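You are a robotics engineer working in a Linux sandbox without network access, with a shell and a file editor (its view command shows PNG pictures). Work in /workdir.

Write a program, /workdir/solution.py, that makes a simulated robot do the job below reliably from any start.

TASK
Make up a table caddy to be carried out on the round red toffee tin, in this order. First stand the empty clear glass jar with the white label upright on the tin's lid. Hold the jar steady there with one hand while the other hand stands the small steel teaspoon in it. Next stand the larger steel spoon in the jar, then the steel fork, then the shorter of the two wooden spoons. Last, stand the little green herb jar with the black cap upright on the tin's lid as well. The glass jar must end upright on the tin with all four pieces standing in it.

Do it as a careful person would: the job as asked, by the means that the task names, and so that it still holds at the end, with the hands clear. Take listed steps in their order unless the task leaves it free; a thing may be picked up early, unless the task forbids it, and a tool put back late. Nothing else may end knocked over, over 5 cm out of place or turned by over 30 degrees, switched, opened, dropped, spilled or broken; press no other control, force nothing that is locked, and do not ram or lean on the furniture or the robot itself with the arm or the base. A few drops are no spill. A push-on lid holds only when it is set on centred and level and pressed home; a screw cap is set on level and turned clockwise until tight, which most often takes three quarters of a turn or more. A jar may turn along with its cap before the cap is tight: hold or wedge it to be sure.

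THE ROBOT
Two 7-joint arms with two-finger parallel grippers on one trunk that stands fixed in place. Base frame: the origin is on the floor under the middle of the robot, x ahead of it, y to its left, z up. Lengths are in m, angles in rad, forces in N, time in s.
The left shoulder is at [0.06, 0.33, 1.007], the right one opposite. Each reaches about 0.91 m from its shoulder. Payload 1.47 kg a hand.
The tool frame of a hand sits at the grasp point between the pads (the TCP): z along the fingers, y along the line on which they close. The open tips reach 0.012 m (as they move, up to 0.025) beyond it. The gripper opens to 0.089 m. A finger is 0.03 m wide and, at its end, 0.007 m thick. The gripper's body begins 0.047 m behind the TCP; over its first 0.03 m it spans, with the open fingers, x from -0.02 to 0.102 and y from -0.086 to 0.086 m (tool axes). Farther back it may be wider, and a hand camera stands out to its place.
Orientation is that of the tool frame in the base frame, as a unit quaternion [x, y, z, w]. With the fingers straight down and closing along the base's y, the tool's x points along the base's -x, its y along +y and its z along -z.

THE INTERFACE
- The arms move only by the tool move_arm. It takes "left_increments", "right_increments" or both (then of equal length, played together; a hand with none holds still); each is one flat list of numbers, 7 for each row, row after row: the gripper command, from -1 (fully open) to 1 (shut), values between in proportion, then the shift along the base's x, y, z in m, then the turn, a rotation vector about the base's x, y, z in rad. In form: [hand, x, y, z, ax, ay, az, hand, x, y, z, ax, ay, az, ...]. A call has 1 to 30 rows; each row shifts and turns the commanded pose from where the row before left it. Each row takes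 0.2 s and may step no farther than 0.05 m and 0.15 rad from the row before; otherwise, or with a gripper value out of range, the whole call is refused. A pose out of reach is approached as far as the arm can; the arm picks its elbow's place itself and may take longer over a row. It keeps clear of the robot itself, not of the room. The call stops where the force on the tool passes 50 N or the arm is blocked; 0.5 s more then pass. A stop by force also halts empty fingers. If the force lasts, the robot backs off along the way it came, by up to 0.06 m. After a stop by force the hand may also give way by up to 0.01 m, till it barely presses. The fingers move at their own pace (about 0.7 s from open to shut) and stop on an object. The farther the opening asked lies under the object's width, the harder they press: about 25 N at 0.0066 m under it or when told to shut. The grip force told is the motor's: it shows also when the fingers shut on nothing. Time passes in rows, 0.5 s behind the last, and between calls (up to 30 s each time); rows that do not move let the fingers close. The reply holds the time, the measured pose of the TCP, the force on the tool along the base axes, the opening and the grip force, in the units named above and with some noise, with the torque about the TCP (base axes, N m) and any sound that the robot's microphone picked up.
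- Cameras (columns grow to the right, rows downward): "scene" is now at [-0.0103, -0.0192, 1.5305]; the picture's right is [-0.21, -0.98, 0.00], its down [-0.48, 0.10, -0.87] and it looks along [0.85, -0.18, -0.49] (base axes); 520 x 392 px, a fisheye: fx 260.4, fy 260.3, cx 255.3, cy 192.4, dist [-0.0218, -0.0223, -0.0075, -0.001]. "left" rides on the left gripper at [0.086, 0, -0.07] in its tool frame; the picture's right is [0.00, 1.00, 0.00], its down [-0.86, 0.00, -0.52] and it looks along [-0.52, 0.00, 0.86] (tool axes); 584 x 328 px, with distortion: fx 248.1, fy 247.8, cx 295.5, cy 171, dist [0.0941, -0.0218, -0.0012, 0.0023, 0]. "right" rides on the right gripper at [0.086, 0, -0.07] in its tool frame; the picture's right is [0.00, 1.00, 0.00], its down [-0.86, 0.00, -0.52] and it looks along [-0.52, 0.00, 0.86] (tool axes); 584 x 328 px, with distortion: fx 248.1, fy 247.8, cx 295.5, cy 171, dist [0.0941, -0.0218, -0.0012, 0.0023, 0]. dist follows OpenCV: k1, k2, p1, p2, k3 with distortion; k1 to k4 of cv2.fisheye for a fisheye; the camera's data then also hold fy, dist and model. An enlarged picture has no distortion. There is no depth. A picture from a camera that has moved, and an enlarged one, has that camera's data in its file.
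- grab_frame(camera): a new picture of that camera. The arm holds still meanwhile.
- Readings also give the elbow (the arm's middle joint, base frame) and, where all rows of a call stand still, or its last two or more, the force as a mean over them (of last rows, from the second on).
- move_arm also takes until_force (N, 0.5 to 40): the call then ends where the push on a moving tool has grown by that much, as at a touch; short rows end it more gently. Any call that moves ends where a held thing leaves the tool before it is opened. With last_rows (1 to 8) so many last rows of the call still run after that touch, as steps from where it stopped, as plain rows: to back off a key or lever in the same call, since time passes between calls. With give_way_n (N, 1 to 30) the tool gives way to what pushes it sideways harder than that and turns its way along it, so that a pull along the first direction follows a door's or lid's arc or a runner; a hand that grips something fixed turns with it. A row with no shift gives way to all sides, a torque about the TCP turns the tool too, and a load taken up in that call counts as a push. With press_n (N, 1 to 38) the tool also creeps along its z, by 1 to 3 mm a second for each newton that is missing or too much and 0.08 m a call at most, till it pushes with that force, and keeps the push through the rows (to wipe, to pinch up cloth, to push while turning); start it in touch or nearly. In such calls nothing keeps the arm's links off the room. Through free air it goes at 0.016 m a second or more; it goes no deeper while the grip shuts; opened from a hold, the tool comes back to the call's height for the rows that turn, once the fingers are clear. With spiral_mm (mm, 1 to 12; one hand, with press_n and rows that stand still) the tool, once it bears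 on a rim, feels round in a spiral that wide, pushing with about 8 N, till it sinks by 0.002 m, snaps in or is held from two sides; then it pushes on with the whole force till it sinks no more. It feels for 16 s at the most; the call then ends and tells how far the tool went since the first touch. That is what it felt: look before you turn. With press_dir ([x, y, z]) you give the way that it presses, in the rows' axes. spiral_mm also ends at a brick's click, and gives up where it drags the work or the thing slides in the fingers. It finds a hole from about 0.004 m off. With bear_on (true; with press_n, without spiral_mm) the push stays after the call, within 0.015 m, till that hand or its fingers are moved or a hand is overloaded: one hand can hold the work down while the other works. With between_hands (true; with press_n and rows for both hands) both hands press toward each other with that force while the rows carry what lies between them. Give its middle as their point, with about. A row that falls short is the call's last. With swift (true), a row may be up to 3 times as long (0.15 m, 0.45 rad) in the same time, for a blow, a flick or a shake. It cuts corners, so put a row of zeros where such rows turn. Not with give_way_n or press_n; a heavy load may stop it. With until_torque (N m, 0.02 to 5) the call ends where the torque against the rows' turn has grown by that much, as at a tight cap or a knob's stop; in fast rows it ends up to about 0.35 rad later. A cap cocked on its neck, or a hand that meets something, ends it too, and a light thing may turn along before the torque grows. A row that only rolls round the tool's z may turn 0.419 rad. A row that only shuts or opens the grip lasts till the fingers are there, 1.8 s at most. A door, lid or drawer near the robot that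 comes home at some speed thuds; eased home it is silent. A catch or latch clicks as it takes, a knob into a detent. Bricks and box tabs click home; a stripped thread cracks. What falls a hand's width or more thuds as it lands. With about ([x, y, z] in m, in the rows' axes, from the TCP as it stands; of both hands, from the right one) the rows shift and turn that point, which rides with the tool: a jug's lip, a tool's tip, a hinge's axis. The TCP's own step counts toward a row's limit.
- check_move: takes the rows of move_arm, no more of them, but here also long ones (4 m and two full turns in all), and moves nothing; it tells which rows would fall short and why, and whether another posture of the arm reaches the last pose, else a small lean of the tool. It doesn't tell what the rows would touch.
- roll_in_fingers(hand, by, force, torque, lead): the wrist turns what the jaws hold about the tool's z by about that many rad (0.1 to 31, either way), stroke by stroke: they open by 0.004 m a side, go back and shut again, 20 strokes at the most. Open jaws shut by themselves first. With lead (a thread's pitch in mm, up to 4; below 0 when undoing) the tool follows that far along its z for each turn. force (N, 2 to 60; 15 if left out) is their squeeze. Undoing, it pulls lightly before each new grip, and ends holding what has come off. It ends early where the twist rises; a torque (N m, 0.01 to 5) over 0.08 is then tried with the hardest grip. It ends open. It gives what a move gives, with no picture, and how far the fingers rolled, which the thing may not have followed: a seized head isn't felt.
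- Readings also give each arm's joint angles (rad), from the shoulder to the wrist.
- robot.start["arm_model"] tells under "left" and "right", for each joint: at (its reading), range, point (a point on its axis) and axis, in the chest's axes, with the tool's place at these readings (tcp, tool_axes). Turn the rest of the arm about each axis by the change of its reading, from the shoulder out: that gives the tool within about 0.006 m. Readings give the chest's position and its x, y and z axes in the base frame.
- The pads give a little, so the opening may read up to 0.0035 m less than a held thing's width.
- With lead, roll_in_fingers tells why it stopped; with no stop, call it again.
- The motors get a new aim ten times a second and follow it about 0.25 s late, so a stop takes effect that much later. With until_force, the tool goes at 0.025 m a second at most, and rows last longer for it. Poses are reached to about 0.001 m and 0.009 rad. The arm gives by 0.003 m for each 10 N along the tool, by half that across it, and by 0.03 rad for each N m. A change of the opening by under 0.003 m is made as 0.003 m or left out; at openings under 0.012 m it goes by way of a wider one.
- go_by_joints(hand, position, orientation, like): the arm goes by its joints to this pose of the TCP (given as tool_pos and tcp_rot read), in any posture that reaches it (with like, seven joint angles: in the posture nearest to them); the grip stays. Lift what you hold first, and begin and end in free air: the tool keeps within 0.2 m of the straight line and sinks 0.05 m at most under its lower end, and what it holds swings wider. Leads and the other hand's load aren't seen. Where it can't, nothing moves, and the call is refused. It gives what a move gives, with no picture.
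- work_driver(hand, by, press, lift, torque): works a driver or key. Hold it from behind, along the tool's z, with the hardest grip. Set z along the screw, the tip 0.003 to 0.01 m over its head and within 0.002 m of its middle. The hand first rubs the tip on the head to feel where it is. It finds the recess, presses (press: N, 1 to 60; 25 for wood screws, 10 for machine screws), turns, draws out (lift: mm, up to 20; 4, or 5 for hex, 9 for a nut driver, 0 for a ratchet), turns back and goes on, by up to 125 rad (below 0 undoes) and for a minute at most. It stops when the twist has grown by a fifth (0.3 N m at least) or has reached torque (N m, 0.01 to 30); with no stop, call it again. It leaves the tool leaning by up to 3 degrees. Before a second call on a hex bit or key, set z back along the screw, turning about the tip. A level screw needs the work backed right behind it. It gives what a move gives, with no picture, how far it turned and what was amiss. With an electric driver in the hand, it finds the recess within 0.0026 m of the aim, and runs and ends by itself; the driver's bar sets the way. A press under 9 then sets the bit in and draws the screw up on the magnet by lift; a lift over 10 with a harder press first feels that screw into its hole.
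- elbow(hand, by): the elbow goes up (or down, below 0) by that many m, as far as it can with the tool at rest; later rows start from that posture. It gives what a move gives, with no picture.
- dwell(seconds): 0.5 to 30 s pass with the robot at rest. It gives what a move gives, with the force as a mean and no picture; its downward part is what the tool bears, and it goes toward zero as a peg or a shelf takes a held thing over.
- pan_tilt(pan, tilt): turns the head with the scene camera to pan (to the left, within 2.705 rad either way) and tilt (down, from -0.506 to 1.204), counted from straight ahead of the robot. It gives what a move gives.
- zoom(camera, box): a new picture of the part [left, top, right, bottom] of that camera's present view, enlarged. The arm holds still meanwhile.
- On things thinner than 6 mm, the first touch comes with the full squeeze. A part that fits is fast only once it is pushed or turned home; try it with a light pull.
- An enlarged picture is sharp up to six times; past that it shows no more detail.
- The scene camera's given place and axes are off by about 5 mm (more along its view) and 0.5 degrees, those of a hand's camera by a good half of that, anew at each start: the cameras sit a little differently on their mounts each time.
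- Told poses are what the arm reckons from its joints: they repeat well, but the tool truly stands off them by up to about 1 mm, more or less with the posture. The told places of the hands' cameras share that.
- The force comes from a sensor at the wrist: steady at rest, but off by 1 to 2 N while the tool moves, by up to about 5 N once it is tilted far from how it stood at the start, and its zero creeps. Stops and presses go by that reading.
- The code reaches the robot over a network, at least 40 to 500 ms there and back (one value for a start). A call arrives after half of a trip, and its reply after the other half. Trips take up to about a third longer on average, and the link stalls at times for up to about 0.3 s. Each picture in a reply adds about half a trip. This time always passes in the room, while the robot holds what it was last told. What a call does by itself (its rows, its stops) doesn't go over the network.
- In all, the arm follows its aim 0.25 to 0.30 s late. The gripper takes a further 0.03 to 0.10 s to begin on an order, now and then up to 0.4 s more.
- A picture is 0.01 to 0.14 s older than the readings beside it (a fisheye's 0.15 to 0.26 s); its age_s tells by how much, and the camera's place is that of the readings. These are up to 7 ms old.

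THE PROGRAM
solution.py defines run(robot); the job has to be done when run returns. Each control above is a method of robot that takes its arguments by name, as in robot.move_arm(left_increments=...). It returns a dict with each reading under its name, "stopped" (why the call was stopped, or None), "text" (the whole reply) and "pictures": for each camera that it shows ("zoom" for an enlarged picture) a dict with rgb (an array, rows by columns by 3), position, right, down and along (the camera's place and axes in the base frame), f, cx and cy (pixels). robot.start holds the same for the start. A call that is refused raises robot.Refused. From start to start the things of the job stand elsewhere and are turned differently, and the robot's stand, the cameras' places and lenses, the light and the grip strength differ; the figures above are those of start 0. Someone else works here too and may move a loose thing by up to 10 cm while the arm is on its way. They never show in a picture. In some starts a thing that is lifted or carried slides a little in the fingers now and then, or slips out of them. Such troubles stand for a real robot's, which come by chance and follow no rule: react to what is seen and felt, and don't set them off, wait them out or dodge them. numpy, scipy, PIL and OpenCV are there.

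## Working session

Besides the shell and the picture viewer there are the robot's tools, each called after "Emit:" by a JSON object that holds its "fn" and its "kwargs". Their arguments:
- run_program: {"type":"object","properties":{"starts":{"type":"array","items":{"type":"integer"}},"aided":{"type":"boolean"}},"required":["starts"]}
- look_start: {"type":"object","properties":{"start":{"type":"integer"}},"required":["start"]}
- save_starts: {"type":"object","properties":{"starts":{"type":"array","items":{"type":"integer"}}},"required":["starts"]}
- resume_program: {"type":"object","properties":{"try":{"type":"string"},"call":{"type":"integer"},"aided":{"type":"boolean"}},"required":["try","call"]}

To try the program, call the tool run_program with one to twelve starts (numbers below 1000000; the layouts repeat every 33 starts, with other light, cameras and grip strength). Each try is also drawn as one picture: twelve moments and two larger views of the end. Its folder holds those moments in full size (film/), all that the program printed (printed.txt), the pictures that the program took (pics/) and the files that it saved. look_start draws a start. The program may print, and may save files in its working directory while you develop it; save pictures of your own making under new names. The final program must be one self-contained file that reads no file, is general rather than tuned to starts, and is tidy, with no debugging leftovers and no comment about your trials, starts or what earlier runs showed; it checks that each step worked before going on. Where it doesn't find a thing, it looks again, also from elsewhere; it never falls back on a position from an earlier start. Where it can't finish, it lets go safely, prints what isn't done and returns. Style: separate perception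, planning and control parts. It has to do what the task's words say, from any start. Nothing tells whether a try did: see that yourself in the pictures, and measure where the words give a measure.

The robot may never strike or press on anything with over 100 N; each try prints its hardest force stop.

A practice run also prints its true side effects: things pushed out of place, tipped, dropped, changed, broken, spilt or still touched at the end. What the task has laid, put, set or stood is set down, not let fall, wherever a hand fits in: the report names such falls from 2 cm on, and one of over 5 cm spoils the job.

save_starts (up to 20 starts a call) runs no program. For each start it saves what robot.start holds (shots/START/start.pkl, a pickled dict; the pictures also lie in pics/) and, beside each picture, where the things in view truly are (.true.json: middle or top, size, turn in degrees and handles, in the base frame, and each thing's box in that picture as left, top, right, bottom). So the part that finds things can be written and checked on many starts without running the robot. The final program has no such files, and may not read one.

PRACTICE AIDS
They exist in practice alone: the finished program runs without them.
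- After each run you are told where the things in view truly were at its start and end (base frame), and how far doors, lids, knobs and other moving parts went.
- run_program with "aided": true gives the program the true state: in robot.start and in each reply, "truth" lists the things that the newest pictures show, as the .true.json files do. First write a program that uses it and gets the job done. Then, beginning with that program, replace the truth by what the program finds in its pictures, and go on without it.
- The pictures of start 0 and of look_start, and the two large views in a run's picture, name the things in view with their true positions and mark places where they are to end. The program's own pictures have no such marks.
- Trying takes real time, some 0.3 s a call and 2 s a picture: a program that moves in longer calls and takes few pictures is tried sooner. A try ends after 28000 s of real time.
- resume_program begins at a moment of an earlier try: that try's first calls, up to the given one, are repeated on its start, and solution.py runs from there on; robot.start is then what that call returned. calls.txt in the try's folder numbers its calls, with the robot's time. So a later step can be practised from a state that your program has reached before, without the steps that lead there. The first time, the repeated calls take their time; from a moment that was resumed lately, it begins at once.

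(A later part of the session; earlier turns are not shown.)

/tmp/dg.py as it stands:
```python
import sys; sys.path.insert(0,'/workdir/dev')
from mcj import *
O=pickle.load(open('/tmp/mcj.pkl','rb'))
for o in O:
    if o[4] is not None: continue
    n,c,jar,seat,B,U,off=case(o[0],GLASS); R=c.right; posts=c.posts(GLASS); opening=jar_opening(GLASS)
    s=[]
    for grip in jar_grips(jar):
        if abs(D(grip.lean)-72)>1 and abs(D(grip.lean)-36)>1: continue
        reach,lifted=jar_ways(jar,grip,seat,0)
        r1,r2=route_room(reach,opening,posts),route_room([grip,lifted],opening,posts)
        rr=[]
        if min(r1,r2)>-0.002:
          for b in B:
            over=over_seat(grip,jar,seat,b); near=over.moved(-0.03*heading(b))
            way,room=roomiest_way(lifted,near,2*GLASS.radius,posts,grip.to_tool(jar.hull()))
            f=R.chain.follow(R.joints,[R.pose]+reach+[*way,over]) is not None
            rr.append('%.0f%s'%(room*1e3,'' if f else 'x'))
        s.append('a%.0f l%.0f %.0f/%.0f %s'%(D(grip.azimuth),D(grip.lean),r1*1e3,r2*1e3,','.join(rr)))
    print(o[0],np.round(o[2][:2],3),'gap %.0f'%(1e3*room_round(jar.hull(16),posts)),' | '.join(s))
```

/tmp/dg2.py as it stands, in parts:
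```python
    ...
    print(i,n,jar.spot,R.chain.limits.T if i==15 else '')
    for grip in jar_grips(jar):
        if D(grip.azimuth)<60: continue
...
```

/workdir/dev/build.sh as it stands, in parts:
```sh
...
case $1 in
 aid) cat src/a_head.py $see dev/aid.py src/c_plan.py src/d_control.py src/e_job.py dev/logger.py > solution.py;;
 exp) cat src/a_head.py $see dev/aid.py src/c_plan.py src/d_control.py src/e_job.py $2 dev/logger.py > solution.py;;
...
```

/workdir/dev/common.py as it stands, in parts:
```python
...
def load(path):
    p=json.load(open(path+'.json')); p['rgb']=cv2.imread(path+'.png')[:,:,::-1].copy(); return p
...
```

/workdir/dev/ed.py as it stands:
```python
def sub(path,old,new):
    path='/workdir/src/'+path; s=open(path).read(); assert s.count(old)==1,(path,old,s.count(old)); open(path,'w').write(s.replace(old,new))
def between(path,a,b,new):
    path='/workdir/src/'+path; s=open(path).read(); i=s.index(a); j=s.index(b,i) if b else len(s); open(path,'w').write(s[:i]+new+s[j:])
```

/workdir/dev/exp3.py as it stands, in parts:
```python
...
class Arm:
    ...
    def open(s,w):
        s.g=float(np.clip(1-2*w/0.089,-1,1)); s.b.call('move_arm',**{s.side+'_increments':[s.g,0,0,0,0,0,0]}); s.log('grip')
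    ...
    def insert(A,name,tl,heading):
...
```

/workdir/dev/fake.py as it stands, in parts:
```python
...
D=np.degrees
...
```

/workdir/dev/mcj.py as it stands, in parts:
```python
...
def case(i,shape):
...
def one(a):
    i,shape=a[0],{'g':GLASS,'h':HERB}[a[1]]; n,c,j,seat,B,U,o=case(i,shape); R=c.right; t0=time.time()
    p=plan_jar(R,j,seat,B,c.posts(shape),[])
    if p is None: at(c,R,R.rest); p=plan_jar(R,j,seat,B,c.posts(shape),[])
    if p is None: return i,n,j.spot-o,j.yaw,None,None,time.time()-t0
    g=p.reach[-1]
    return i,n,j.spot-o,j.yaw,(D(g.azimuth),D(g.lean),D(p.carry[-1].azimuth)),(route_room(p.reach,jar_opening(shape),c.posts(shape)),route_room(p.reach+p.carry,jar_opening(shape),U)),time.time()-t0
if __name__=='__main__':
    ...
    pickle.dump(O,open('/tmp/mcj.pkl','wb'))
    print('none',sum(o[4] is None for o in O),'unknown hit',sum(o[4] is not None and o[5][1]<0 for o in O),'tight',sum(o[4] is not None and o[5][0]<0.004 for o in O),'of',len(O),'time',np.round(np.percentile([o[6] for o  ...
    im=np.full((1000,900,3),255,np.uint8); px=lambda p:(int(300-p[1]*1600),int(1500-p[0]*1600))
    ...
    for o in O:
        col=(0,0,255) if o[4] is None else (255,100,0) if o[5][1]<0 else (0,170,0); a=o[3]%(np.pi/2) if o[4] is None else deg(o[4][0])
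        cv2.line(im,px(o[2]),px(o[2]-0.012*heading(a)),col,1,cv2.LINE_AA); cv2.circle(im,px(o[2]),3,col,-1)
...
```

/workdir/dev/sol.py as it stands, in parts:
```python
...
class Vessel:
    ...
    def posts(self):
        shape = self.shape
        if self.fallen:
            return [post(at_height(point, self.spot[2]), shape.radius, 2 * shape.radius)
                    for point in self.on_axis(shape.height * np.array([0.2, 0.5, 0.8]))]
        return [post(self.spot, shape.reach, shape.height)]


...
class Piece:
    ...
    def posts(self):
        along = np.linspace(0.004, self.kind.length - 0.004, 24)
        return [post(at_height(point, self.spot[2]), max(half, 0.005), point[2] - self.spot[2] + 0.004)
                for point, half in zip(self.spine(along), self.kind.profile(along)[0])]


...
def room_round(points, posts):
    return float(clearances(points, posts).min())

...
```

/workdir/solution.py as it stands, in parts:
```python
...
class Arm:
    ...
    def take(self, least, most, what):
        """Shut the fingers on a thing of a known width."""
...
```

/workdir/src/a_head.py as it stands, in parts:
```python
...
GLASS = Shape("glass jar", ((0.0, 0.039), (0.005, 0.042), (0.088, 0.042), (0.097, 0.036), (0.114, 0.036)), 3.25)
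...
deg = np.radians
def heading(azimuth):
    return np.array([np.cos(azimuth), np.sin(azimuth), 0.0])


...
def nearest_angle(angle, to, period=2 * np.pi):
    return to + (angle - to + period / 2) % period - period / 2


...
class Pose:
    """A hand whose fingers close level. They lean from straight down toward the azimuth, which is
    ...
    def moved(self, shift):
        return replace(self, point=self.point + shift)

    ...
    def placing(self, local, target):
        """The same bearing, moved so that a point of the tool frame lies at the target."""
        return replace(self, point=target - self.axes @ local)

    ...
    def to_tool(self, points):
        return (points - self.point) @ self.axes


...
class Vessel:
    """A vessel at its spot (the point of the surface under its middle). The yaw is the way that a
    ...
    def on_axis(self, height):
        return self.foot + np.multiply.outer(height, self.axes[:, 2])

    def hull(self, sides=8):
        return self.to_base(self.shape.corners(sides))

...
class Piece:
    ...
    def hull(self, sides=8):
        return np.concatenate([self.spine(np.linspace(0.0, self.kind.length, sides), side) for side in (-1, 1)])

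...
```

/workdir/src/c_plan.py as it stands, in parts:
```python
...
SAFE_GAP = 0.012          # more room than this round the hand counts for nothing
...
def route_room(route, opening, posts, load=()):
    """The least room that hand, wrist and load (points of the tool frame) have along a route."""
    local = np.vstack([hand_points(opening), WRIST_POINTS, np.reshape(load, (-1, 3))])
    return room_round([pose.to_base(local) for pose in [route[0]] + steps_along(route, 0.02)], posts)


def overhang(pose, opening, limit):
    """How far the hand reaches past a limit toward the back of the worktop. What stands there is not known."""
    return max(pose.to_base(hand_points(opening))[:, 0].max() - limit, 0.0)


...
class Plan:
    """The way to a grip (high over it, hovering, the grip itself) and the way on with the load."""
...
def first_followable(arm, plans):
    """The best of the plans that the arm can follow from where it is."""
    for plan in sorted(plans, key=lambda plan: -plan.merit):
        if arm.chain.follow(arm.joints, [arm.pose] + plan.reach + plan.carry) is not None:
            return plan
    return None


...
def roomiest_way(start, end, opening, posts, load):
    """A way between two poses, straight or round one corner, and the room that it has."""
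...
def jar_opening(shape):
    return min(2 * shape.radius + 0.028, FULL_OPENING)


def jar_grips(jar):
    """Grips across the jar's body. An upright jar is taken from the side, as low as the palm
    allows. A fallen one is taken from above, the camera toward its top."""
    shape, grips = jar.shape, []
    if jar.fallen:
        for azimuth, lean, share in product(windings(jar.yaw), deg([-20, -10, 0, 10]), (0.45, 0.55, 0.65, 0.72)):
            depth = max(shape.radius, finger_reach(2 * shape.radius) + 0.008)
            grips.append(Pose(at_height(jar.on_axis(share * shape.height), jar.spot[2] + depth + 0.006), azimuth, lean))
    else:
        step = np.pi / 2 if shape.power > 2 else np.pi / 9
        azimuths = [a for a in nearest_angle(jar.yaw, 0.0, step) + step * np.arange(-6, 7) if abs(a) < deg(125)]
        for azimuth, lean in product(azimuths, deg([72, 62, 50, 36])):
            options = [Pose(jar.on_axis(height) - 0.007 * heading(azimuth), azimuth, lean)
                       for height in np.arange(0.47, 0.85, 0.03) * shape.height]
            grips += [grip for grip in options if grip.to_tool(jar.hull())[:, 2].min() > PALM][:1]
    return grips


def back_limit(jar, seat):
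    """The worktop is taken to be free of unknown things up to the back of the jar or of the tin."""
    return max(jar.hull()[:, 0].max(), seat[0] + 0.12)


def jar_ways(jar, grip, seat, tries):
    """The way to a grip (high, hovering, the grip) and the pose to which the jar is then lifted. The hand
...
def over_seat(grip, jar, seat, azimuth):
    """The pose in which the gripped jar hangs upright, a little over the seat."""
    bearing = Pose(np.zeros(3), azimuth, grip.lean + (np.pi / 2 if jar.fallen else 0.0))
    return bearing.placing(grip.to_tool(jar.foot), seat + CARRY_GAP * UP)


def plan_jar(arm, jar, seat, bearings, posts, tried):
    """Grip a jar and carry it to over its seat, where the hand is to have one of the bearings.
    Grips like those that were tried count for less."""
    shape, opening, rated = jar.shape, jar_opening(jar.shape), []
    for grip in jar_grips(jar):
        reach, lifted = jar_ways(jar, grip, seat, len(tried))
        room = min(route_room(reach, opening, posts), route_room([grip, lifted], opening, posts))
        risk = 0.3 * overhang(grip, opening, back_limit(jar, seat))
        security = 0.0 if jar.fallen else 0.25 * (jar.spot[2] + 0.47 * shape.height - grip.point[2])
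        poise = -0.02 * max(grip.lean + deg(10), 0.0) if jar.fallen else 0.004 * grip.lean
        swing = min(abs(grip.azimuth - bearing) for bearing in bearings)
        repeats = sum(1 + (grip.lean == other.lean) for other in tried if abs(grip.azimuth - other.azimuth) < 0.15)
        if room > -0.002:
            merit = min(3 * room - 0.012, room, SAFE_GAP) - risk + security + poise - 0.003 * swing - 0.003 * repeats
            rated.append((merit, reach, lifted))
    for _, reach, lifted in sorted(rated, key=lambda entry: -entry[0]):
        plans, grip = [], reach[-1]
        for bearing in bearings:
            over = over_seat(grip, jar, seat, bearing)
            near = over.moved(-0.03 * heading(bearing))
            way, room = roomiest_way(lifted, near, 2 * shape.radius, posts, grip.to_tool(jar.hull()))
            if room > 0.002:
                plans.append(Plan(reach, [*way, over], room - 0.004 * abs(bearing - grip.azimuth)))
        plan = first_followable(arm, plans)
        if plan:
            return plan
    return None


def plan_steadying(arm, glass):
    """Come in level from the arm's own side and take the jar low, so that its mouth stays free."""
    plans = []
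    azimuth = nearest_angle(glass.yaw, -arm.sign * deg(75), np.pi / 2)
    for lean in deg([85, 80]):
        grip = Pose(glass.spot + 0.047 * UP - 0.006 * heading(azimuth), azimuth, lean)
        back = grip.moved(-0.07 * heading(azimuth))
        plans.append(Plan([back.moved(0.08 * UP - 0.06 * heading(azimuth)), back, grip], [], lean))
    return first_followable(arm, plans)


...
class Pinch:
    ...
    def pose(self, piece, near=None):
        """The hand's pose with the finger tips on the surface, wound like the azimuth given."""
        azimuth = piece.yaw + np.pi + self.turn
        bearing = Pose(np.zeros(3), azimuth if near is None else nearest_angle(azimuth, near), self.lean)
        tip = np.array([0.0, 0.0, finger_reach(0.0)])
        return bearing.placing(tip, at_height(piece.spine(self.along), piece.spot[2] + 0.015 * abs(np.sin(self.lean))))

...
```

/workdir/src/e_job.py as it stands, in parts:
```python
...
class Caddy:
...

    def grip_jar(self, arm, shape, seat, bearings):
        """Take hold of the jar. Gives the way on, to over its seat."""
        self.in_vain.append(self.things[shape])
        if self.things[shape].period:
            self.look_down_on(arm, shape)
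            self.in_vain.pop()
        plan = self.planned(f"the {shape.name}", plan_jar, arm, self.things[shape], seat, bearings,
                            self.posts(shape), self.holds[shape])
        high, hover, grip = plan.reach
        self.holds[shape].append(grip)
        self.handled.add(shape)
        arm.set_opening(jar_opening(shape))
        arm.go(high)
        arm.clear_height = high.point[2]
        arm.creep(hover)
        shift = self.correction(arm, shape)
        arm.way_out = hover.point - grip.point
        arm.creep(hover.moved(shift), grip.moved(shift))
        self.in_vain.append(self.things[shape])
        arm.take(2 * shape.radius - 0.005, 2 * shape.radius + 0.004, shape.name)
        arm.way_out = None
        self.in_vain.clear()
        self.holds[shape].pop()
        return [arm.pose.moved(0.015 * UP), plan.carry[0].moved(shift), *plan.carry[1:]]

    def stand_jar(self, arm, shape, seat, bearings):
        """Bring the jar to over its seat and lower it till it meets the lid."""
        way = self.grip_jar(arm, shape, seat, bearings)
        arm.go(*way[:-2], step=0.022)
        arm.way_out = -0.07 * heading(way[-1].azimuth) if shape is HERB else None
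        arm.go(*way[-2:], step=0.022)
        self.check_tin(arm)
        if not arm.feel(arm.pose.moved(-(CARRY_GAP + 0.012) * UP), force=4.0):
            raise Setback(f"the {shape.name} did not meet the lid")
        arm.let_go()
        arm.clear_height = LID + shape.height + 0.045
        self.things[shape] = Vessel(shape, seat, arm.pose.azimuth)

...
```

```bash
cd /workdir; sed -n 1,236p src/a_head.py
```

```text
"""Make up a table caddy on the toffee tin.

The glass jar is stood on the tin's lid, the teaspoon (while the other hand holds the jar), the
spoon, the fork and the short wooden spoon are stood in it, and the herb jar is stood beside it.

Parts: geometry, perception (pictures to things), planning (things to routes), control (routes to
robot calls) and the job itself. Lengths are in m, angles in rad, all in the base frame.
"""
from contextlib import suppress
from copy import copy
from dataclasses import dataclass, replace
from enum import Enum
from functools import lru_cache
from itertools import islice, product
from typing import NamedTuple

import cv2
import numpy as np
from scipy.ndimage import maximum_filter
from scipy.spatial.transform import Rotation

# ======================================================================================
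# The things and their measures
# ======================================================================================

WORKTOP = 0.91            # height of the worktop; every pick and set-down ends by touch
CUPBOARD_FRONT, CUPBOARD_BOTTOM = 0.53, 1.45      # the wall cupboards keep within these


@dataclass(frozen=True, eq=False)
class Shape:
    """A vessel. Its cross-section is a superellipse: round at power 2, squarer above that."""
    name: str
    outline: tuple        # (height, half width) from the foot up
    power: float = 2.0

    @property
    def height(self):
        return self.outline[-1][0]

    @property
    def radius(self):
        return max(half for _, half in self.outline)

    @property
    def reach(self):
        """From its axis to a corner."""
        return self.radius * 2 ** (0.5 - 1 / self.power)

    def wall(self, heights, angles):
        """Points of its wall in its own frame."""
        heights, angles = np.broadcast_arrays(heights, angles)
        cos, sin = np.cos(angles), np.sin(angles)
        norm = (abs(cos) ** self.power + abs(sin) ** self.power) ** (1 / self.power)
        out = np.interp(heights, *zip(*self.outline)) / norm
        return np.stack([out * cos, out * sin, heights], -1)

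    @lru_cache(maxsize=None)
    def corners(self, sides):
        heights = np.array([height for height, _ in self.outline])[:, None]
        return self.wall(heights, np.arange(sides) * 2 * np.pi / sides).reshape(-1, 3)


TIN = Shape("toffee tin", ((0.0, 0.093), (0.078, 0.095)))
GLASS = Shape("glass jar", ((0.0, 0.039), (0.005, 0.042), (0.088, 0.042), (0.097, 0.036), (0.114, 0.036)), 3.25)
HERB = Shape("herb jar", ((0.0, 0.0195), (0.068, 0.0195), (0.078, 0.017), (0.098, 0.017)))
SALT = Shape("salt canister", ((0.0, 0.033), (0.145, 0.034)))
LID = WORKTOP + TIN.height


@dataclass(frozen=True, eq=False)
class Kind:
    """A piece of cutlery. Its foot is the end that goes down into the jar."""
    name: str
    outline: tuple        # (distance from the foot, half width, height when it lies) along it
    neck: float           # distance from the foot at which head and handle meet
    grips: tuple          # distances from the foot at which it may be pinched, best first
    wooden: bool = False

    @property
    def length(self):
        return self.outline[-1][0]

    @property
    def handle(self):
        """The stretch of the handle that the fingers can take, from the head outward."""
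        return (self.neck - 0.025, 0.02) if self.wooden else (self.neck + 0.022, self.length - 0.012)

    def profile(self, along):
        """Half width and height at these distances from the foot."""
        table = np.array(self.outline)
        return np.interp(along, table[:, 0], table[:, 1]), np.interp(along, table[:, 0], table[:, 2])


TEASPOON = Kind("teaspoon", (
    (0.0, 0.002, 0.012), (0.003, 0.006, 0.012), (0.011, 0.0115, 0.011), (0.023, 0.0145, 0.010),
    (0.034, 0.013, 0.010), (0.042, 0.008, 0.010), (0.047, 0.003, 0.011), (0.090, 0.0038, 0.008),
    (0.130, 0.0047, 0.003), (0.137, 0.004, 0.002), (0.140, 0.001, 0.002)), 0.047, (0.116, 0.122, 0.128, 0.108))
SPOON = Kind("spoon", (
    (0.0, 0.003, 0.016), (0.004, 0.009, 0.016), (0.015, 0.016, 0.015), (0.031, 0.0195, 0.013),
    (0.046, 0.017, 0.013), (0.057, 0.010, 0.013), (0.063, 0.003, 0.014), (0.120, 0.005, 0.010),
    (0.176, 0.006, 0.004), (0.185, 0.005, 0.003), (0.189, 0.001, 0.003)), 0.063, (0.136, 0.150, 0.165, 0.120, 0.177))
FORK = Kind("fork", (
    (0.0, 0.0115, 0.020), (0.025, 0.012, 0.008), (0.052, 0.0125, 0.003), (0.062, 0.0115, 0.006),
    (0.074, 0.006, 0.011), (0.085, 0.003, 0.013), (0.135, 0.0047, 0.008), (0.183, 0.0056, 0.003),
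    (0.191, 0.0046, 0.002), (0.195, 0.001, 0.002)), 0.085, (0.138, 0.152, 0.168, 0.122, 0.182))
WOODEN_SPOON = Kind("short wooden spoon", (
    (0.0, 0.004, 0.0055), (0.003, 0.0056, 0.0055), (0.187, 0.005, 0.0065), (0.191, 0.011, 0.0065),
    (0.202, 0.0175, 0.0065), (0.216, 0.020, 0.0065), (0.231, 0.017, 0.0065), (0.242, 0.009, 0.0065),
    (0.246, 0.002, 0.0065)), 0.187, (0.160, 0.145, 0.130, 0.118), wooden=True)
KINDS = (TEASPOON, SPOON, FORK, WOODEN_SPOON)

# ======================================================================================
# Geometry
# ======================================================================================

UP = np.array([0.0, 0.0, 1.0])
deg = np.radians


def heading(azimuth):
    return np.array([np.cos(azimuth), np.sin(azimuth), 0.0])


def azimuth_of(vector):
    return float(np.arctan2(vector[1], vector[0]))


def unit(vector):
    return vector / np.linalg.norm(vector, axis=-1, keepdims=True)


def nearest_angle(angle, to, period=2 * np.pi):
    return to + (angle - to + period / 2) % period - period / 2


def at_height(point, z):
    return np.array([point[0], point[1], z], float)


def apart(a, b):
    """Level distance between two points."""
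    return float(np.hypot(a[0] - b[0], a[1] - b[1]))


def turn_between(first, second):
    return Rotation.from_matrix(second @ first.T).as_rotvec()


@dataclass(frozen=True, eq=False)
class Pose:
    """A hand whose fingers close level. They lean from straight down toward the azimuth, which is
    also the camera's side. The azimuth is not wrapped: it tells how the wrist is wound."""
    point: np.ndarray
    azimuth: float
    lean: float

    @property
    def axes(self):
        ahead, sin, cos = heading(self.azimuth), np.sin(self.lean), np.cos(self.lean)
        return np.column_stack([ahead * cos + UP * sin, [ahead[1], -ahead[0], 0.0], ahead * sin - UP * cos])

    def moved(self, shift):
        return replace(self, point=self.point + shift)

    def at(self, z):
        return replace(self, point=at_height(self.point, z))

    def placing(self, local, target):
        """The same bearing, moved so that a point of the tool frame lies at the target."""
        return replace(self, point=target - self.axes @ local)

    def to_base(self, local):
        return self.point + local @ self.axes.T

    def to_tool(self, points):
        return (points - self.point) @ self.axes


def post(spot, radius, height):
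    """An obstacle: an upright cylinder as (x, y, radius, bottom, top)."""
    return spot[0], spot[1], radius, spot[2], spot[2] + height


@dataclass(frozen=True, eq=False)
class Vessel:
    """A vessel at its spot (the point of the surface under its middle). The yaw is the way that a
    face looks, or, if it has fallen over, the way that its top points."""
    shape: Shape
    spot: np.ndarray
    yaw: float = 0.0
    fallen: bool = False

    @property
    def what(self):
        return self.shape

    @property
    def period(self):
        """The turn after which it looks the same again."""
        return 2 * np.pi if self.fallen else np.pi / 2 if self.shape.power > 2 else 0.0

    @property
    def axes(self):
        ahead, side = heading(self.yaw), heading(self.yaw + np.pi / 2)
        return np.column_stack([-UP, side, ahead] if self.fallen else [ahead, side, UP])

    @property
    def foot(self):
        if self.fallen:
            return self.spot + self.shape.radius * UP - self.shape.height / 2 * heading(self.yaw)
        return self.spot

    def to_base(self, local):
        return self.foot + local @ self.axes.T

    def on_axis(self, height):
        return self.foot + np.multiply.outer(height, self.axes[:, 2])

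    def hull(self, sides=8):
        return self.to_base(self.shape.corners(sides))

    def convex_parts(self):
        return [self.hull(24)]

    def inner_points(self):
        return self.on_axis(np.linspace(0.1, 0.9, 5) * self.shape.height)

    def posts(self):
        shape = self.shape
        if self.fallen:
            return [post(at_height(point, self.spot[2]), shape.radius, 2 * shape.radius)
                    for point in self.on_axis(shape.height * np.array([0.2, 0.5, 0.8]))]
        return [post(self.spot, shape.reach, shape.height)]
```

```bash
cd /workdir; cat src/d_control.py; sed -n 20,36p runs/026_start240/calls.txt | cut -c1-160
```

```text
# ======================================================================================
# Control
# ======================================================================================

EMPTY_GAP = 0.0015        # fingers that read less than this hold nothing


class Outcome(Enum):
    DONE = "arrived"
    TOUCHED = "met something"
    LOST = "lost its load"
    FAILED = "was stopped or fell short"


class Setback(Exception):
    """A step went wrong in a way that a fresh look and another go may mend."""


class NoWay(Setback):
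    """No route was found."""


class Link:
    """The robot's controls, and its newest readings."""

    def __init__(self, robot):
        self.robot, self.readings = robot, dict(robot.start)

    def call(self, control, **arguments):
        try:
            reply = getattr(self.robot, control)(**arguments)
        except self.robot.Refused as refusal:
            raise Setback(f"{control} was refused: {refusal}") from refusal
        self.readings.update(reply)
        return reply


class Arm:
    REST_JOINTS = np.array([0.0, -0.8, 0.0, 2.2, 0.0, 1.4, 0.0])

    def __init__(self, link, side):
        self.link, self.side = link, side
        self.sign = 1 if side == "left" else -1
        self.chain = Chain(link.readings, side)
        self.rest = Pose(np.array([0.33, self.sign * 0.42, WORKTOP + 0.24]), 0.0, 0.3)
        self.rest_joints = self.chain.solve(self.REST_JOINTS, self.rest, rounds=40)
        self.opening = FULL_OPENING
        self.trail = []           # the poses passed since it took its load; empty without a load
        self.way_out = None       # the shift that gets it out of a tight place
        self.clear_height = 0.0   # how high it then has to rise to be clear of a jar
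        self.pose = self.rest
        self.take_measured_pose()
        self.find_winding()

    def reading(self, name):
        return np.array(self.link.readings[f"{self.side}_{name}"], float)

    @property
    def joints(self):
        return self.reading("joint angles")

    @property
    def gap(self):
        return float(self.reading("finger_gap"))

    @property
    def measured_axes(self):
        return Rotation.from_quat(self.reading("tcp_rot")).as_matrix()

    @property
    def is_parked(self):
        return self.miss(self.rest) < 0.012 and np.abs(self.joints - self.rest_joints).max() < 0.45

    def take_measured_pose(self):
        _, across, fingers = self.measured_axes.T
        azimuth = nearest_angle(np.arctan2(across[0], -across[1]), self.pose.azimuth)
        self.pose = Pose(self.reading("tool_pos"), azimuth, np.arctan2(fingers @ heading(azimuth), -fingers[2]))

    def find_winding(self):
        """Count the azimuth so that turning back to zero unwinds the wrist."""
        def strain(pose):
            joints = self.chain.follow(self.joints, [pose, self.rest])
            return np.inf if joints is None else np.abs(joints - self.rest_joints).max()

        turned = [replace(self.pose, azimuth=self.pose.azimuth + turns * 2 * np.pi) for turns in (0, -1, 1)]
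        self.pose = min(turned, key=strain)

    def send(self, rows, **options):
        grip = float(np.clip(1 - 2 * self.opening / FULL_OPENING, -1, 1))
        numbers = [float(number) for row in rows for number in (grip, *row)]
        return self.link.call("move_arm", **{f"{self.side}_increments": numbers}, **options)["stopped"]

    def set_opening(self, opening):
        if opening != self.opening:
            self.opening, self.trail = opening, []
            self.send([np.zeros(6)])

    def move(self, *route, step=ROW_STEP, turn=ROW_TURN, **options):
        """Go through the poses; the options are those of move_arm."""
        poses = steps_along([self.pose, *route], step, turn)
        if np.linalg.norm(turn_between(self.measured_axes, self.pose.axes)) > 0.02:
            poses.insert(0, self.pose)
        for first in range(0, len(poses), 30):
            outcome = self.run_rows(poses[first:first + 30], options)
            if outcome is not Outcome.DONE:
                return outcome
        return Outcome.DONE

    def rows_through(self, poses):
        point, axes, rows = self.reading("tool_pos"), self.measured_axes, []
        for pose in poses:
            turn = turn_between(axes, pose.axes)
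            turn *= min(1.0, 0.148 / max(np.linalg.norm(turn), 1e-9))
            rows.append(np.r_[pose.point - point, turn])
            point, axes = pose.point, Rotation.from_rotvec(turn).as_matrix() @ axes
        return rows

    def run_rows(self, poses, options):
        stopped = self.send(self.rows_through(poses), **options) or ""
        nearest = int(np.argmin([self.miss(pose) for pose in poses]))
        self.pose, outcome = poses[nearest], Outcome.DONE
        if stopped:
            outcome = Outcome.TOUCHED if "as much as was asked" in stopped else Outcome.FAILED
        elif np.linalg.norm(self.reading("tool_pos") - poses[-1].point) > 0.006 or self.miss(poses[-1]) > 0.012:
            outcome = Outcome.FAILED
        else:
            self.pose = poses[-1]
        if outcome is not Outcome.DONE:
            self.take_measured_pose()
        if self.trail and ("left the tool" in stopped or self.gap < EMPTY_GAP):
            self.trail, outcome = [], Outcome.LOST
        elif self.trail:
            self.trail += [*poses[:nearest], self.pose]
        return outcome

    def miss(self, pose):
        """How far the hand is from a pose; a turn counts as at a hand's breadth from the TCP."""
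        return float(np.linalg.norm(pose.point - self.reading("tool_pos"))
                     + 0.1 * np.linalg.norm(self.measured_axes - pose.axes))

    def go(self, *route, **options):
        """A move that has to arrive."""
        outcome = self.move(*route, **options)
        if outcome is not Outcome.DONE:
            raise Setback(f"the {self.side} hand {outcome.value}")

    def creep(self, *route):
        """A slow move among things that has to arrive without a touch."""
        self.go(*route, step=0.02, until_force=5.0)

    def feel(self, *route, force=3.0):
        """A slow move that ends at the first touch; tells whether there was one."""
        outcome = self.move(*route, step=0.02, until_force=force)
        if outcome in (Outcome.LOST, Outcome.FAILED):
            raise Setback(f"the {self.side} hand {outcome.value}")
        return outcome is Outcome.TOUCHED

    def raise_elbow(self):
        """With the hand level and low, the elbow tends to sink toward the worktop."""
        rise = WORKTOP + 0.34 - self.reading("elbow")[2]
        if rise > 0.03:
            self.link.call("elbow", hand=self.side, by=float(rise))

    def take(self, least, most, what):
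        """Shut the fingers on a thing of a known width."""
        opening = self.opening
        self.set_opening(0.0)
        if not least <= self.gap <= most:
            self.set_opening(opening)
            raise Setback(f"the fingers did not close on the {what}")
        self.trail = [self.pose]

    def let_go(self):
        self.set_opening(min(self.gap + 0.018, FULL_OPENING))

    def put_back(self):
        """Take the load back the way it came and set it down by touch."""
        start, way = self.trail[0], self.trail[:0:-1]
        if any(pose.point[2] > start.point[2] + 0.003 for pose in way):
            self.way_out = None
            self.move(*(pose.at(max(pose.point[2], start.point[2] + CARRY_GAP)) for pose in way), step=0.02)
        if self.trail and len(way):
            self.move(self.pose.at(min(self.pose.point[2], start.point[2]) - 0.01), step=0.02, until_force=5.0)
        self.let_go()

    def park(self):
        """Put down any load, rise clear of the things and take up the rest posture."""
        if self.trail:
            self.put_back()
        if self.way_out is not None:
            self.move(self.pose.moved(self.way_out), step=0.012)
            self.way_out = None
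        if self.miss(self.rest) > 0.012:
            height, self.clear_height = max(TRAVEL, self.clear_height), 0.0
            if self.pose.point[2] < height - 0.005:
                self.move(self.pose.at(height), step=0.02)
            self.move(*plan_return(self))
        if not self.is_parked:
            self.link.call("go_by_joints", hand=self.side, position=self.rest.point.tolist(),
                           orientation=Rotation.from_matrix(self.rest.axes).as_quat().tolist(),
                           like=self.rest_joints.tolist())
            self.pose = self.rest
            self.take_measured_pose()
20 40.4 s move_arm
21 42.9 s move_arm
22 43.2 s zoom
23 70.6 s move_arm
24 74.7 s move_arm
25 75.0 s zoom
26 78.1 s move_arm
27 81.4 s move_arm
28 81.8 s zoom
29 83.7 s move_arm
30 87.4 s move_arm
31 87.7 s zoom
32 88.2 s zoom
33 88.9 s zoom
34 93.9 s move_arm
35 94.2 s zoom
36 99.2 s move_arm
```

```bash
cd /workdir/dev; cp /tmp/fake_after.txt /tmp/fake_before.txt; cp ../solution.py /tmp/sol_before_neck.py; python3 - <<'E'
from ed import *
sub('c_plan.py','''def jar_grips(jar):
    """Grips across the jar's body.''','''def neck_grips(jar):
    """A square jar's neck is round, so it can be taken there from any side, if with only half of each pad."""
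    pad_edge, neck = np.array([-0.015, 0.0, 0.008]), jar.on_axis(jar.shape.outline[-2][0] + 0.001)
    return [Pose(np.zeros(3), azimuth, lean).placing(pad_edge, neck)
            for azimuth, lean in product(deg(np.arange(-75, 76, 15)), deg([72, 60])) if jar.is_square]


def body_grips(jar):
    """Grips across the jar's body.''')
sub('c_plan.py','step = np.pi / 2 if shape.power > 2 else np.pi / 9','step = np.pi / 2 if jar.is_square else np.pi / 9')
between('c_plan.py','def plan_jar(','def plan_steadying','''def plan_jar(arm, jar, seat, facings, posts, tried):
    """Grip a jar and carry it to over its seat, where the face that is nearest to the hand's bearing is
    to have one of the facings. Grips like those that were tried count for less."""
    shape, opening, rated = jar.shape, jar_opening(jar.shape), []
    for grip in body_grips(jar) + neck_grips(jar):
        bearings = facings + jar.is_square * nearest_angle(grip.azimuth - jar.yaw, 0.0, np.pi / 2)
        reach, lifted = jar_ways(jar, grip, seat, len(tried))
        room = min(route_room(reach, opening, posts), route_room([grip, lifted], opening, posts))
        risk = 0.3 * overhang(grip, opening, back_limit(jar, seat))
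        security = 0.0 if jar.fallen else 0.25 * (jar.spot[2] + 0.47 * shape.height - grip.point[2])
        poise = -0.02 * max(grip.lean + deg(10), 0.0) if jar.fallen else 0.004 * grip.lean
        swing = np.abs(grip.azimuth - bearings).min()
        repeats = sum(1 + (grip.lean == other.lean) for other in tried if abs(grip.azimuth - other.azimuth) < 0.15)
        if room > -0.002:
            merit = min(3 * room - 0.012, room, SAFE_GAP) - risk + security + poise - 0.003 * swing - 0.003 * repeats
            rated.append((merit, reach, lifted, bearings))
    for _, reach, lifted, bearings in sorted(rated, key=lambda entry: -entry[0]):
        plans, grip = [], reach[-1]
        for bearing in bearings:
            over = over_seat(grip, jar, seat, bearing)
            near = over.moved(-0.03 * heading(bearing))
            way, room = roomiest_way(lifted, near, 2 * shape.radius, posts, grip.to_tool(jar.hull()))
            if room > 0.002:
                plans.append(Plan(reach, [*way, over], room - 0.004 * abs(bearing - grip.azimuth)))
        plan = first_followable(arm, plans)
        if plan:
            return plan
    return None


''')
sub('a_head.py','''    @property
    def period(self):
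        """The turn after which it looks the same again."""
        return 2 * np.pi if self.fallen else np.pi / 2 if self.shape.power > 2 else 0.0
''','''    @property
    def is_square(self):
        """Whether it is so from above."""
        return self.shape.power > 2 and not self.fallen

    @property
    def period(self):
        """The turn after which it looks the same again."""
        return 2 * np.pi if self.fallen else np.pi / 2 if self.is_square else 0.0
''')
sub('e_job.py','def grip_jar(self, arm, shape, seat, bearings):','def grip_jar(self, arm, shape, seat, facings):')
sub('e_job.py','self.things[shape], seat, bearings,\n','self.things[shape], seat, facings,\n')
sub('e_job.py','arm.take(2 * shape.radius - 0.005, 2 * shape.radius + 0.004, shape.name)','arm.take(2 * shape.neck - 0.005 * (shape is GLASS), 2 * shape.radius + 0.004, shape.name)')
sub('e_job.py','''def stand_jar(self, arm, shape, seat, bearings):''','''def stand_jar(self, arm, shape, seat, facings):''')
sub('e_job.py','''way = self.grip_jar(arm, shape, seat, bearings)''','''way = self.grip_jar(arm, shape, seat, facings)''')
sub('e_job.py','''self.things[shape] = Vessel(shape, seat, arm.pose.azimuth)''','''self.things[shape] = Vessel(shape, seat, self.things[shape].yaw + arm.pose.azimuth - way[0].azimuth)''')
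sub('e_job.py','2 * shape.neck - 0.005 * (shape is GLASS)','2 * shape.top_radius - 0.004')
sub('a_head.py','''    @property
    def reach(self):''','''    @property
    def top_radius(self):
        return self.outline[-1][1]

    @property
    def reach(self):''')
E
sed -i 's/jar_grips/body_grips/' /tmp/dg.py /tmp/dg2.py; ./build.sh log; grep -n "\.power" ../src/*.py; (python3 fake.py > /tmp/fake_after.txt; diff <(sed 's/ [0-9]*s$//' /tmp/fake_before.txt) <(sed 's/ [0-9]*s$//' /tmp/fake_after.txt) | cut -c1-90 | head -60)
```

```text
../src/a_head.py:52:        return self.radius * 2 ** (0.5 - 1 / self.power)
../src/a_head.py:58:        norm = (abs(cos) ** self.power + abs(sin) ** self.power) ** (1 / self.power)
../src/a_head.py:205:        return self.shape.power > 2 and not self.fallen
```

```bash
cd /workdir/dev; python3 - <<'E'
s=open('mcj.py').read()
s=s.replace("(D(g.azimuth),D(g.lean),D(p.carry[-1].azimuth))","(D(g.azimuth),D(g.lean),D(p.carry[-1].azimuth),g.point[2]>1.02)")
s=s.replace("print('none'","print('neck',sum(o[4] is not None and o[4][3] for o in O),'none'")
s=s.replace("(255,100,0) if o[5][1]<0 else (0,170,0)","(255,100,0) if o[5][1]<0 else (200,0,200) if o[4][3] else (0,170,0)")
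open('mcj.py','w').write(s)
E
time python3 mcj.py g 200
```

```text
neck 32 none 0 unknown hit 20 tight 4 of 200 time [1.1 7.1]
real	2m13.782s
user	3m38.946s
sys	0m42.839s
```

```bash
cd /workdir/dev; cat > /tmp/dg3.py <<'E'
import sys; sys.path.insert(0,'/workdir/dev')
from mcj import *
O=pickle.load(open('/tmp/mcj.pkl','rb'))
for o in O:
    if o[4] is None or o[5][1]>=0: continue
    n,c,jar,seat,B,U,off=case(o[0],GLASS); R=c.right; posts=c.posts(GLASS); op=jar_opening(GLASS)
    tried=[]; s=[]
    for k in range(4):
        p=plan_jar(R,jar,seat,B,posts,tried)
        if p is None: s.append('none'); break
        g=p.reach[-1]; tried.append(g)
        r=route_room(p.reach,op,U); r2=route_room([g]+p.carry,op if g.point[2]<1.02 else 0.072,U,g.to_tool(jar.hull()))
        s.append('a%.0f l%.0f%s oh%.0f %.0f/%.0f'%(D(g.azimuth),D(g.lean),'N' if g.point[2]>1.02 else '',1e3*overhang(g,op,back_limit(jar,seat)),r*1e3,r2*1e3))
        if r>0: break
    print(o[0],np.round(o[2][:2],3),'gap %.0f'%(1e3*room_round(jar.hull(16),U)),' | '.join(s))
E
python3 /tmp/dg3.py
```

```text
9 [ 0.749 -0.148] gap 2 a88 l72 oh43 -20/-20 | a30 l72N oh0 6/1
20 [ 0.747 -0.138] gap 7 a71 l72 oh17 -4/-4 | a71 l72 oh15 -2/-2 | a71 l62 oh14 -1/-1 | a60 l72N oh8 -3/3
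26 [ 0.74  -0.156] gap 7 a95 l72 oh51 -18/-18 | a60 l72N oh9 -0/4 | a45 l60N oh8 -1/3 | a95 l72 oh47 -14/-14
40 [ 0.73  -0.139] gap 9 a100 l72 oh56 -29/-29 | a60 l72N oh10 12/15
49 [ 0.737 -0.152] gap 12 a88 l72 oh42 -6/-6 | a30 l72N oh0 18/14
59 [ 0.746 -0.135] gap 4 a60 l72N oh9 -2/5 | a45 l72N oh4 1/6
73 [ 0.728 -0.135] gap 8 a87 l72 oh41 -7/-7 | a87 l72 oh39 -5/-5 | a75 l72N oh21 12/8
76 [ 0.721 -0.153] gap 24 a93 l72 oh48 -1/-1 | a60 l72N oh9 18/23
88 [ 0.748 -0.136] gap 5 a64 l72 oh5 -4/-4 | a64 l72 oh5 -4/-4 | a64 l62 oh5 -5/-5 | a45 l72N oh0 -1/4
92 [ 0.739 -0.163] gap 10 a68 l72 oh11 -1/-1 | a68 l72 oh11 -1/-1 | a68 l62 oh14 -1/-1 | a45 l60N oh5 4/2
93 [ 0.745 -0.155] gap 5 a68 l72 oh11 -5/-5 | a68 l72 oh11 -5/-5 | a68 l62 oh14 -7/-7 | a30 l72N oh0 12/5
94 [ 0.73  -0.133] gap 5 a91 l72 oh46 -16/-16 | a91 l72 oh44 -15/-15 | a75 l72N oh21 10/7
103 [ 0.732 -0.133] gap 4 a91 l72 oh46 -18/-18 | a91 l72 oh44 -17/-17 | a75 l72N oh21 8/6
109 [ 0.749 -0.154] gap 3 a73 l72 oh19 -8/-8 | a73 l72 oh17 -6/-6 | a73 l62 oh17 -6/-6 | a60 l72N oh9 -8/-3
120 [ 0.741 -0.175] gap 6 a84 l72 oh36 -3/-3 | a15 l60N oh0 31/6
149 [ 0.746 -0.158] gap 4 a68 l72 oh11 -5/-5 | a68 l72 oh11 -5/-5 | a68 l62 oh13 -5/-5 | a30 l72N oh0 12/4
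154 [ 0.746 -0.168] gap 4 a89 l72 oh43 -9/-9 | a30 l72N oh0 15/4
164 [ 0.722 -0.14 ] gap 12 a89 l72 oh43 -3/-3 | a89 l72 oh41 -1/-1 | a60 l72N oh9 18/16
196 [ 0.744 -0.162] gap 4 a58 l72 oh2 -2/-2 | a58 l72 oh2 -2/-2 | a58 l62 oh3 -4/-4 | a30 l72N oh0 16/6
199 [ 0.751 -0.139] gap 5 a68 l72 oh12 -9/-9 | a68 l72 oh12 -9/-9 | a68 l62 oh14 -9/-9 | a45 l60N oh5 -7/-2
```

Emit:
{"fn": "resume_program", "kwargs": {"try": "026_start240", "call": 33, "aided": true}}

```text
start 240: the program ran to its end; ended at 536 s after 175 calls; force stops 0; side effects: none; picture: runs/027_start240/film.png
truly, at the start (base frame, m): glass jar middle [0.643, -0.187, 0.967], turned 103.0 degrees; tin of toffees middle [0.471, -0.049, 0.949], turned -91.0 degrees; teaspoon middle [0.48, -0.18, 0.917], turned 0.0 degrees; glass jar top [0.643, -0.187, 0.914], turned 103.0 degrees; spoon middle [0.405, 0.19, 0.919], turned -90.0 degrees; fork middle [0.47, 0.2, 0.921], turned -90.0 degrees; short wooden spoon middle [0.34, 0.2, 0.916], turned 0.0 degrees; spice jar middle [0.349, -0.203, 0.959], turned 148.0 degrees; salt lid middle [0.628, -0.062, 1.048], turned -142.0 degrees; salt canister middle [0.628, -0.062, 0.981], turned -142.0 degrees; blender plug middle [0.562, 0.107, 0.927], turned -58.0 degrees; front left ring knob middle [0.314, -0.402, 0.812], turned to 0.0 degrees (shut 0.0, open 180.0); tomato middle [0.707, 0.19, 1.12], turned 61.0 degrees
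truly, at the end (base frame, m): glass jar middle [0.497, -0.04, 1.045], turned 82.0 degrees; tin of toffees middle [0.471, -0.049, 0.949], turned -91.0 degrees; teaspoon middle [0.509, -0.05, 1.056], turned -133.0 degrees; glass jar top [0.497, -0.04, 0.992], turned 82.0 degrees; spoon middle [0.511, -0.059, 1.077], turned 129.0 degrees; fork middle [0.495, -0.052, 1.078], turned 109.0 degrees; short wooden spoon middle [0.513, -0.06, 1.105], turned 25.0 degrees; spice jar middle [0.441, -0.092, 1.037], turned 127.0 degrees; scouring sponge middle [0.53, 0.36, 0.924]; apricot middle [0.593, 0.366, 0.949], turned -90.0 degrees; front left ring knob middle [0.314, -0.402, 0.812], turned to 0.0 degrees (shut 0.0, open 180.0); front right ring knob middle [0.314, -0.474, 0.812], turned to 0.0 degrees (shut 0.0, open 180.0); tomato middle [0.62, 0.408, 0.955], turned 160.0 degrees; tomato middle [0.604, 0.324, 0.954], turned 110.0 degrees; rear left ring knob middle [0.314, -0.546, 0.812], turned to 0.0 degrees (shut 0.0, open 180.0); rear right ring knob middle [0.314, -0.618, 0.812], turned to 0.0 degrees (shut 0.0, open 180.0)
truly, parts that move: front left ring knob turns from 0 (shut) to 180 (open) degrees: 0 at the start, 0 to 0 on the way, 0 at the end; front right ring knob turns from 0 (shut) to 180 (open) degrees: 0 at the start, 0 to 0 on the way, 0 at the end; rear left ring knob turns from 0 (shut) to 180 (open) degrees: 0 at the start, 0 to 0 on the way, 0 at the end; rear right ring knob turns from 0 (shut) to 180 (open) degrees: 0 at the start, 0 to 0 on the way, 0 at the end; blender button slides from 0 (shut) to 2 (open) mm: -0 at the start, -0 to -0 on the way, -0 at the end; utensil drawer slides from 0 (shut) to 370 (open) mm: 0 at the start, 0 to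 0 on the way, 0 at the end
The caddy is made up.
```

```bash
cd /workdir/dev; cat ../runs/027_start240/printed.txt | head; python3 lg.py 027_start240 0 40 "glass jar" | cut -c1-230
```

```text
The caddy is made up.
0 start _run_code<_run_module_as_main:203 t89  [glass [0.682, -0.152, 0.967] 103]
1 pan_ti turn_head<_run_code
2 grab_f turn_head<_run_code [glass [0.682, -0.152, 0.967] 103]
3 zoom zoom<close_up [glass [0.682, -0.152, 0.967] 103]
4 zoom zoom<close_up [glass [0.682, -0.152, 0.967] 103]
5 zoom zoom<close_up [glass [0.682, -0.152, 0.967] 103]
6 move_a go<go_over t98 R(0.430 -0.057 1.165|  -0 31) g88.8 F[1, 0, 0]
7 zoom zoom<hand_view [glass [0.682, -0.152, 0.967] 103]
8 move_a park<align_hea t102 R(0.330 -0.419 1.149|  -0 17) g88.8 F[1, 0, 0]
9 zoom zoom<close_up [glass [0.682, -0.152, 0.967] 103]
10 zoom zoom<close_up [glass [0.682, -0.152, 0.967] 103]
11 zoom zoom<close_up [glass [0.682, -0.152, 0.967] 103]
12 zoom zoom<close_up [glass [0.682, -0.152, 0.967] 103]
13 move_a go<go_over t110 R(0.622 -0.151 1.167|   0 31) g88.8 F[1, 0, 1]
14 zoom zoom<hand_view [glass [0.682, -0.152, 0.967] 103]
15 move_a go<go_over t113 R(0.483 -0.159 1.165|   0 31) g88.8 F[1, 0, 0]
16 zoom zoom<hand_view [glass [0.682, -0.152, 0.967] 103]
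17 move_a park<go_over t116 R(0.329 -0.420 1.151|   0 17) g88.8 F[0, 1, 0]
18 move_a go<go_over t119 L(0.464 0.220 1.165|   0 31) g88.8 F[0, 0, 0]
19 zoom zoom<hand_view [glass [0.682, -0.152, 0.967] 103]
20 move_a park<go_over t146 L(0.330 0.420 1.150|  -0 18) g88.8 F[0, -1, 0]
21 move_a go<go_over t150 R(0.646 -0.151 1.166|  -0 31) g88.8 F[1, 0, 0]
22 zoom zoom<hand_view [glass [0.682, -0.152, 0.967] 103]
23 move_a go<grip_jar t157 R(0.683 -0.151 1.114|  60 72) g88.8 F[0, -1, 2]
24 move_a go<creep t161 R(0.683 -0.153 1.054|  60 72) g88.8 F[-1, -2, 2]
25 zoom zoom<hand_view [glass [0.682, -0.152, 0.967] 103]
26 move_a go<creep t163 R(0.683 -0.152 1.024|  60 72) g88.8 F[0, -1, 2]
27 move_a set_openi<take t165 R(0.684 -0.152 1.029|  60 72) g79.9 F[-2, -1, 7]
28 move_a go<stand_jar t168 R(0.580 -0.192 1.138|  60 72) g79.9 F[0, -2, 0]
29 move_a go<stand_jar t171 R(0.483 -0.023 1.143|  41 72) g79.9 F[0, -1, 0]
30 zoom zoom<close_up [glass [0.483, -0.022, 1.081] 85]
31 zoom zoom<hand_view [glass [0.483, -0.022, 1.082] 85]
32 move_a feel<stand_jar t175 R(0.483 -0.024 1.107|  41 72) g79.9 F[0, -1, 0] STOP stopped in row 3 (right hand
33 move_a set_openi<let_go t177 R(0.483 -0.024 1.107|  41 72) g88.8 F[0, -1, 2]
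34 move_a park<clear_han t178 R(0.483 -0.024 1.147|  41 72) g88.8 F[0, -1, 2]
35 move_a park<clear_han t182 R(0.330 -0.421 1.151|   0 17) g88.8 F[0, 0, 0]
36 go_by_ park<clear_han t184 R(0.330 -0.420 1.150|   0 17) g88.8 F[0, 0, 0]
37 zoom zoom<close_up [glass [0.482, -0.024, 1.045] 84]
38 zoom zoom<close_up [glass [0.482, -0.024, 1.045] 84]
39 zoom zoom<close_up [glass [0.482, -0.024, 1.045] 84]
```

View /workdir/runs/027_start240/film.png

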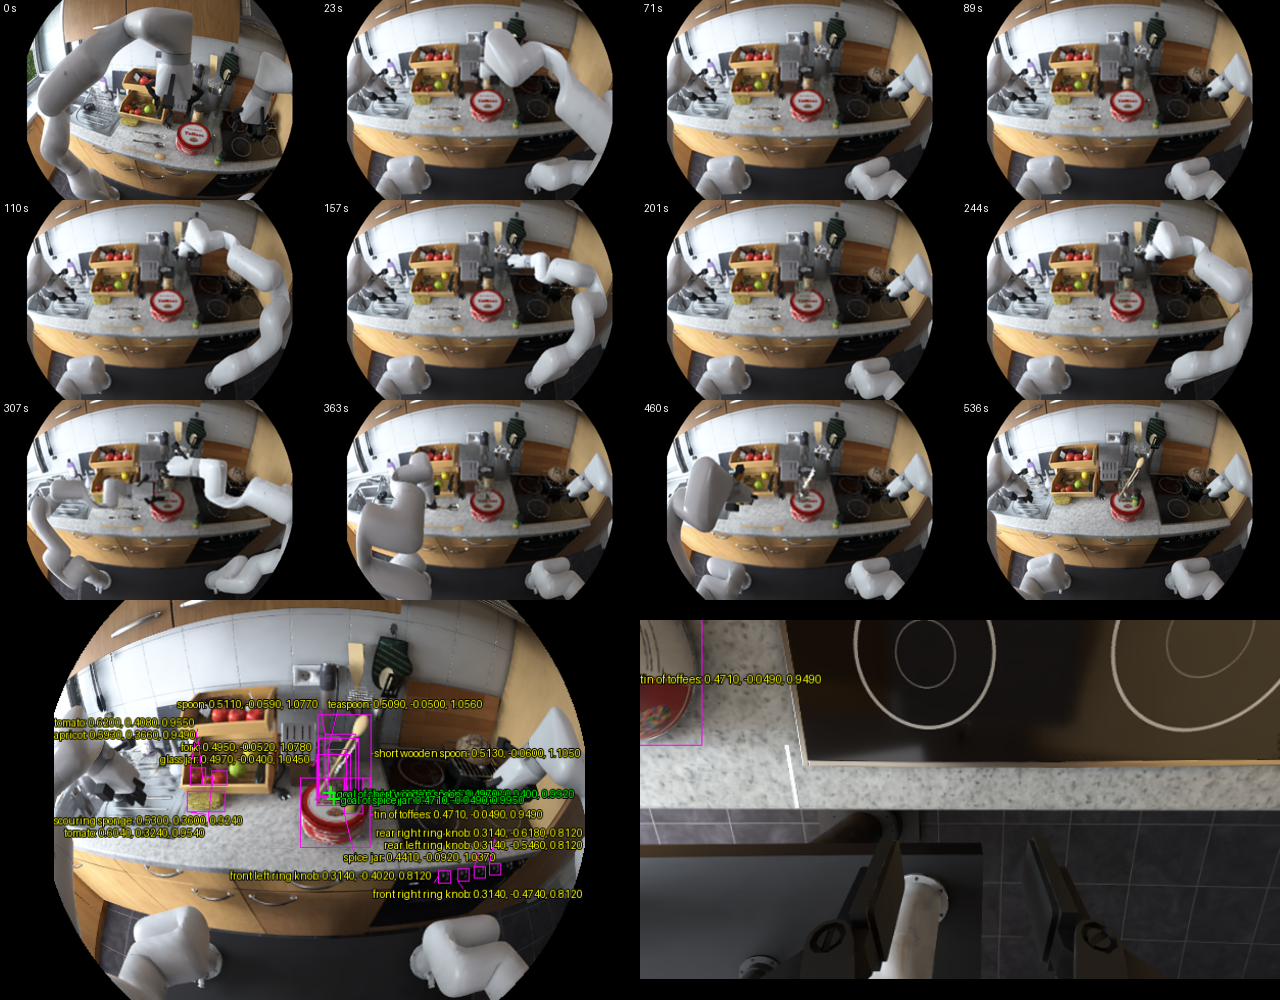

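```bash
cd /workdir/dev; ls ../runs/027_start240/pics | grep png | head -20; python3 - <<'E'
import cv2,glob,numpy as np
fs=sorted(glob.glob('/workdir/runs/027_start240/pics/*_zoom.png'))
print([f.split('/')[-1] for f in fs[:24]])
E
```

```text
043_zoom.png
046_scene.png
047_zoom.png
048_zoom.png
049_zoom.png
052_zoom.png
054_zoom.png
056_zoom.png
057_zoom.png
058_zoom.png
061_zoom.png
063_zoom.png
067_zoom.png
071_zoom.png
075_zoom.png
081_zoom.png
082_zoom.png
089_zoom.png
090_zoom.png
091_zoom.png
['043_zoom.png', '047_zoom.png', '048_zoom.png', '049_zoom.png', '052_zoom.png', '054_zoom.png', '056_zoom.png', '057_zoom.png', '058_zoom.png', '061_zoom.png', '063_zoom.png', '067_zoom.png', '071_zoom.png', '075_zoom.png', '081_zoom.png', '082_zoom.png', '089_zoom.png', '090_zoom.png', '091_zoom.png', '094_zoom.png', '100_zoom.png', '108_zoom.png', '109_zoom.png', '110_zoom.png']
```

```bash
cd /workdir/dev; python3 - <<'E'
import cv2,glob,numpy as np
A=[cv2.imread('/workdir/runs/027_start240/pics/%s_zoom.png'%n) for n in ('067','071','081')]
print([a.shape for a in A])
h=520
cv2.imwrite('v.png',np.hstack([cv2.resize(a,(int(a.shape[1]*h/a.shape[0]),h)) for a in A]))
E
```

```text
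[(327, 584, 3), (327, 584, 3), (520, 520, 3)]
```

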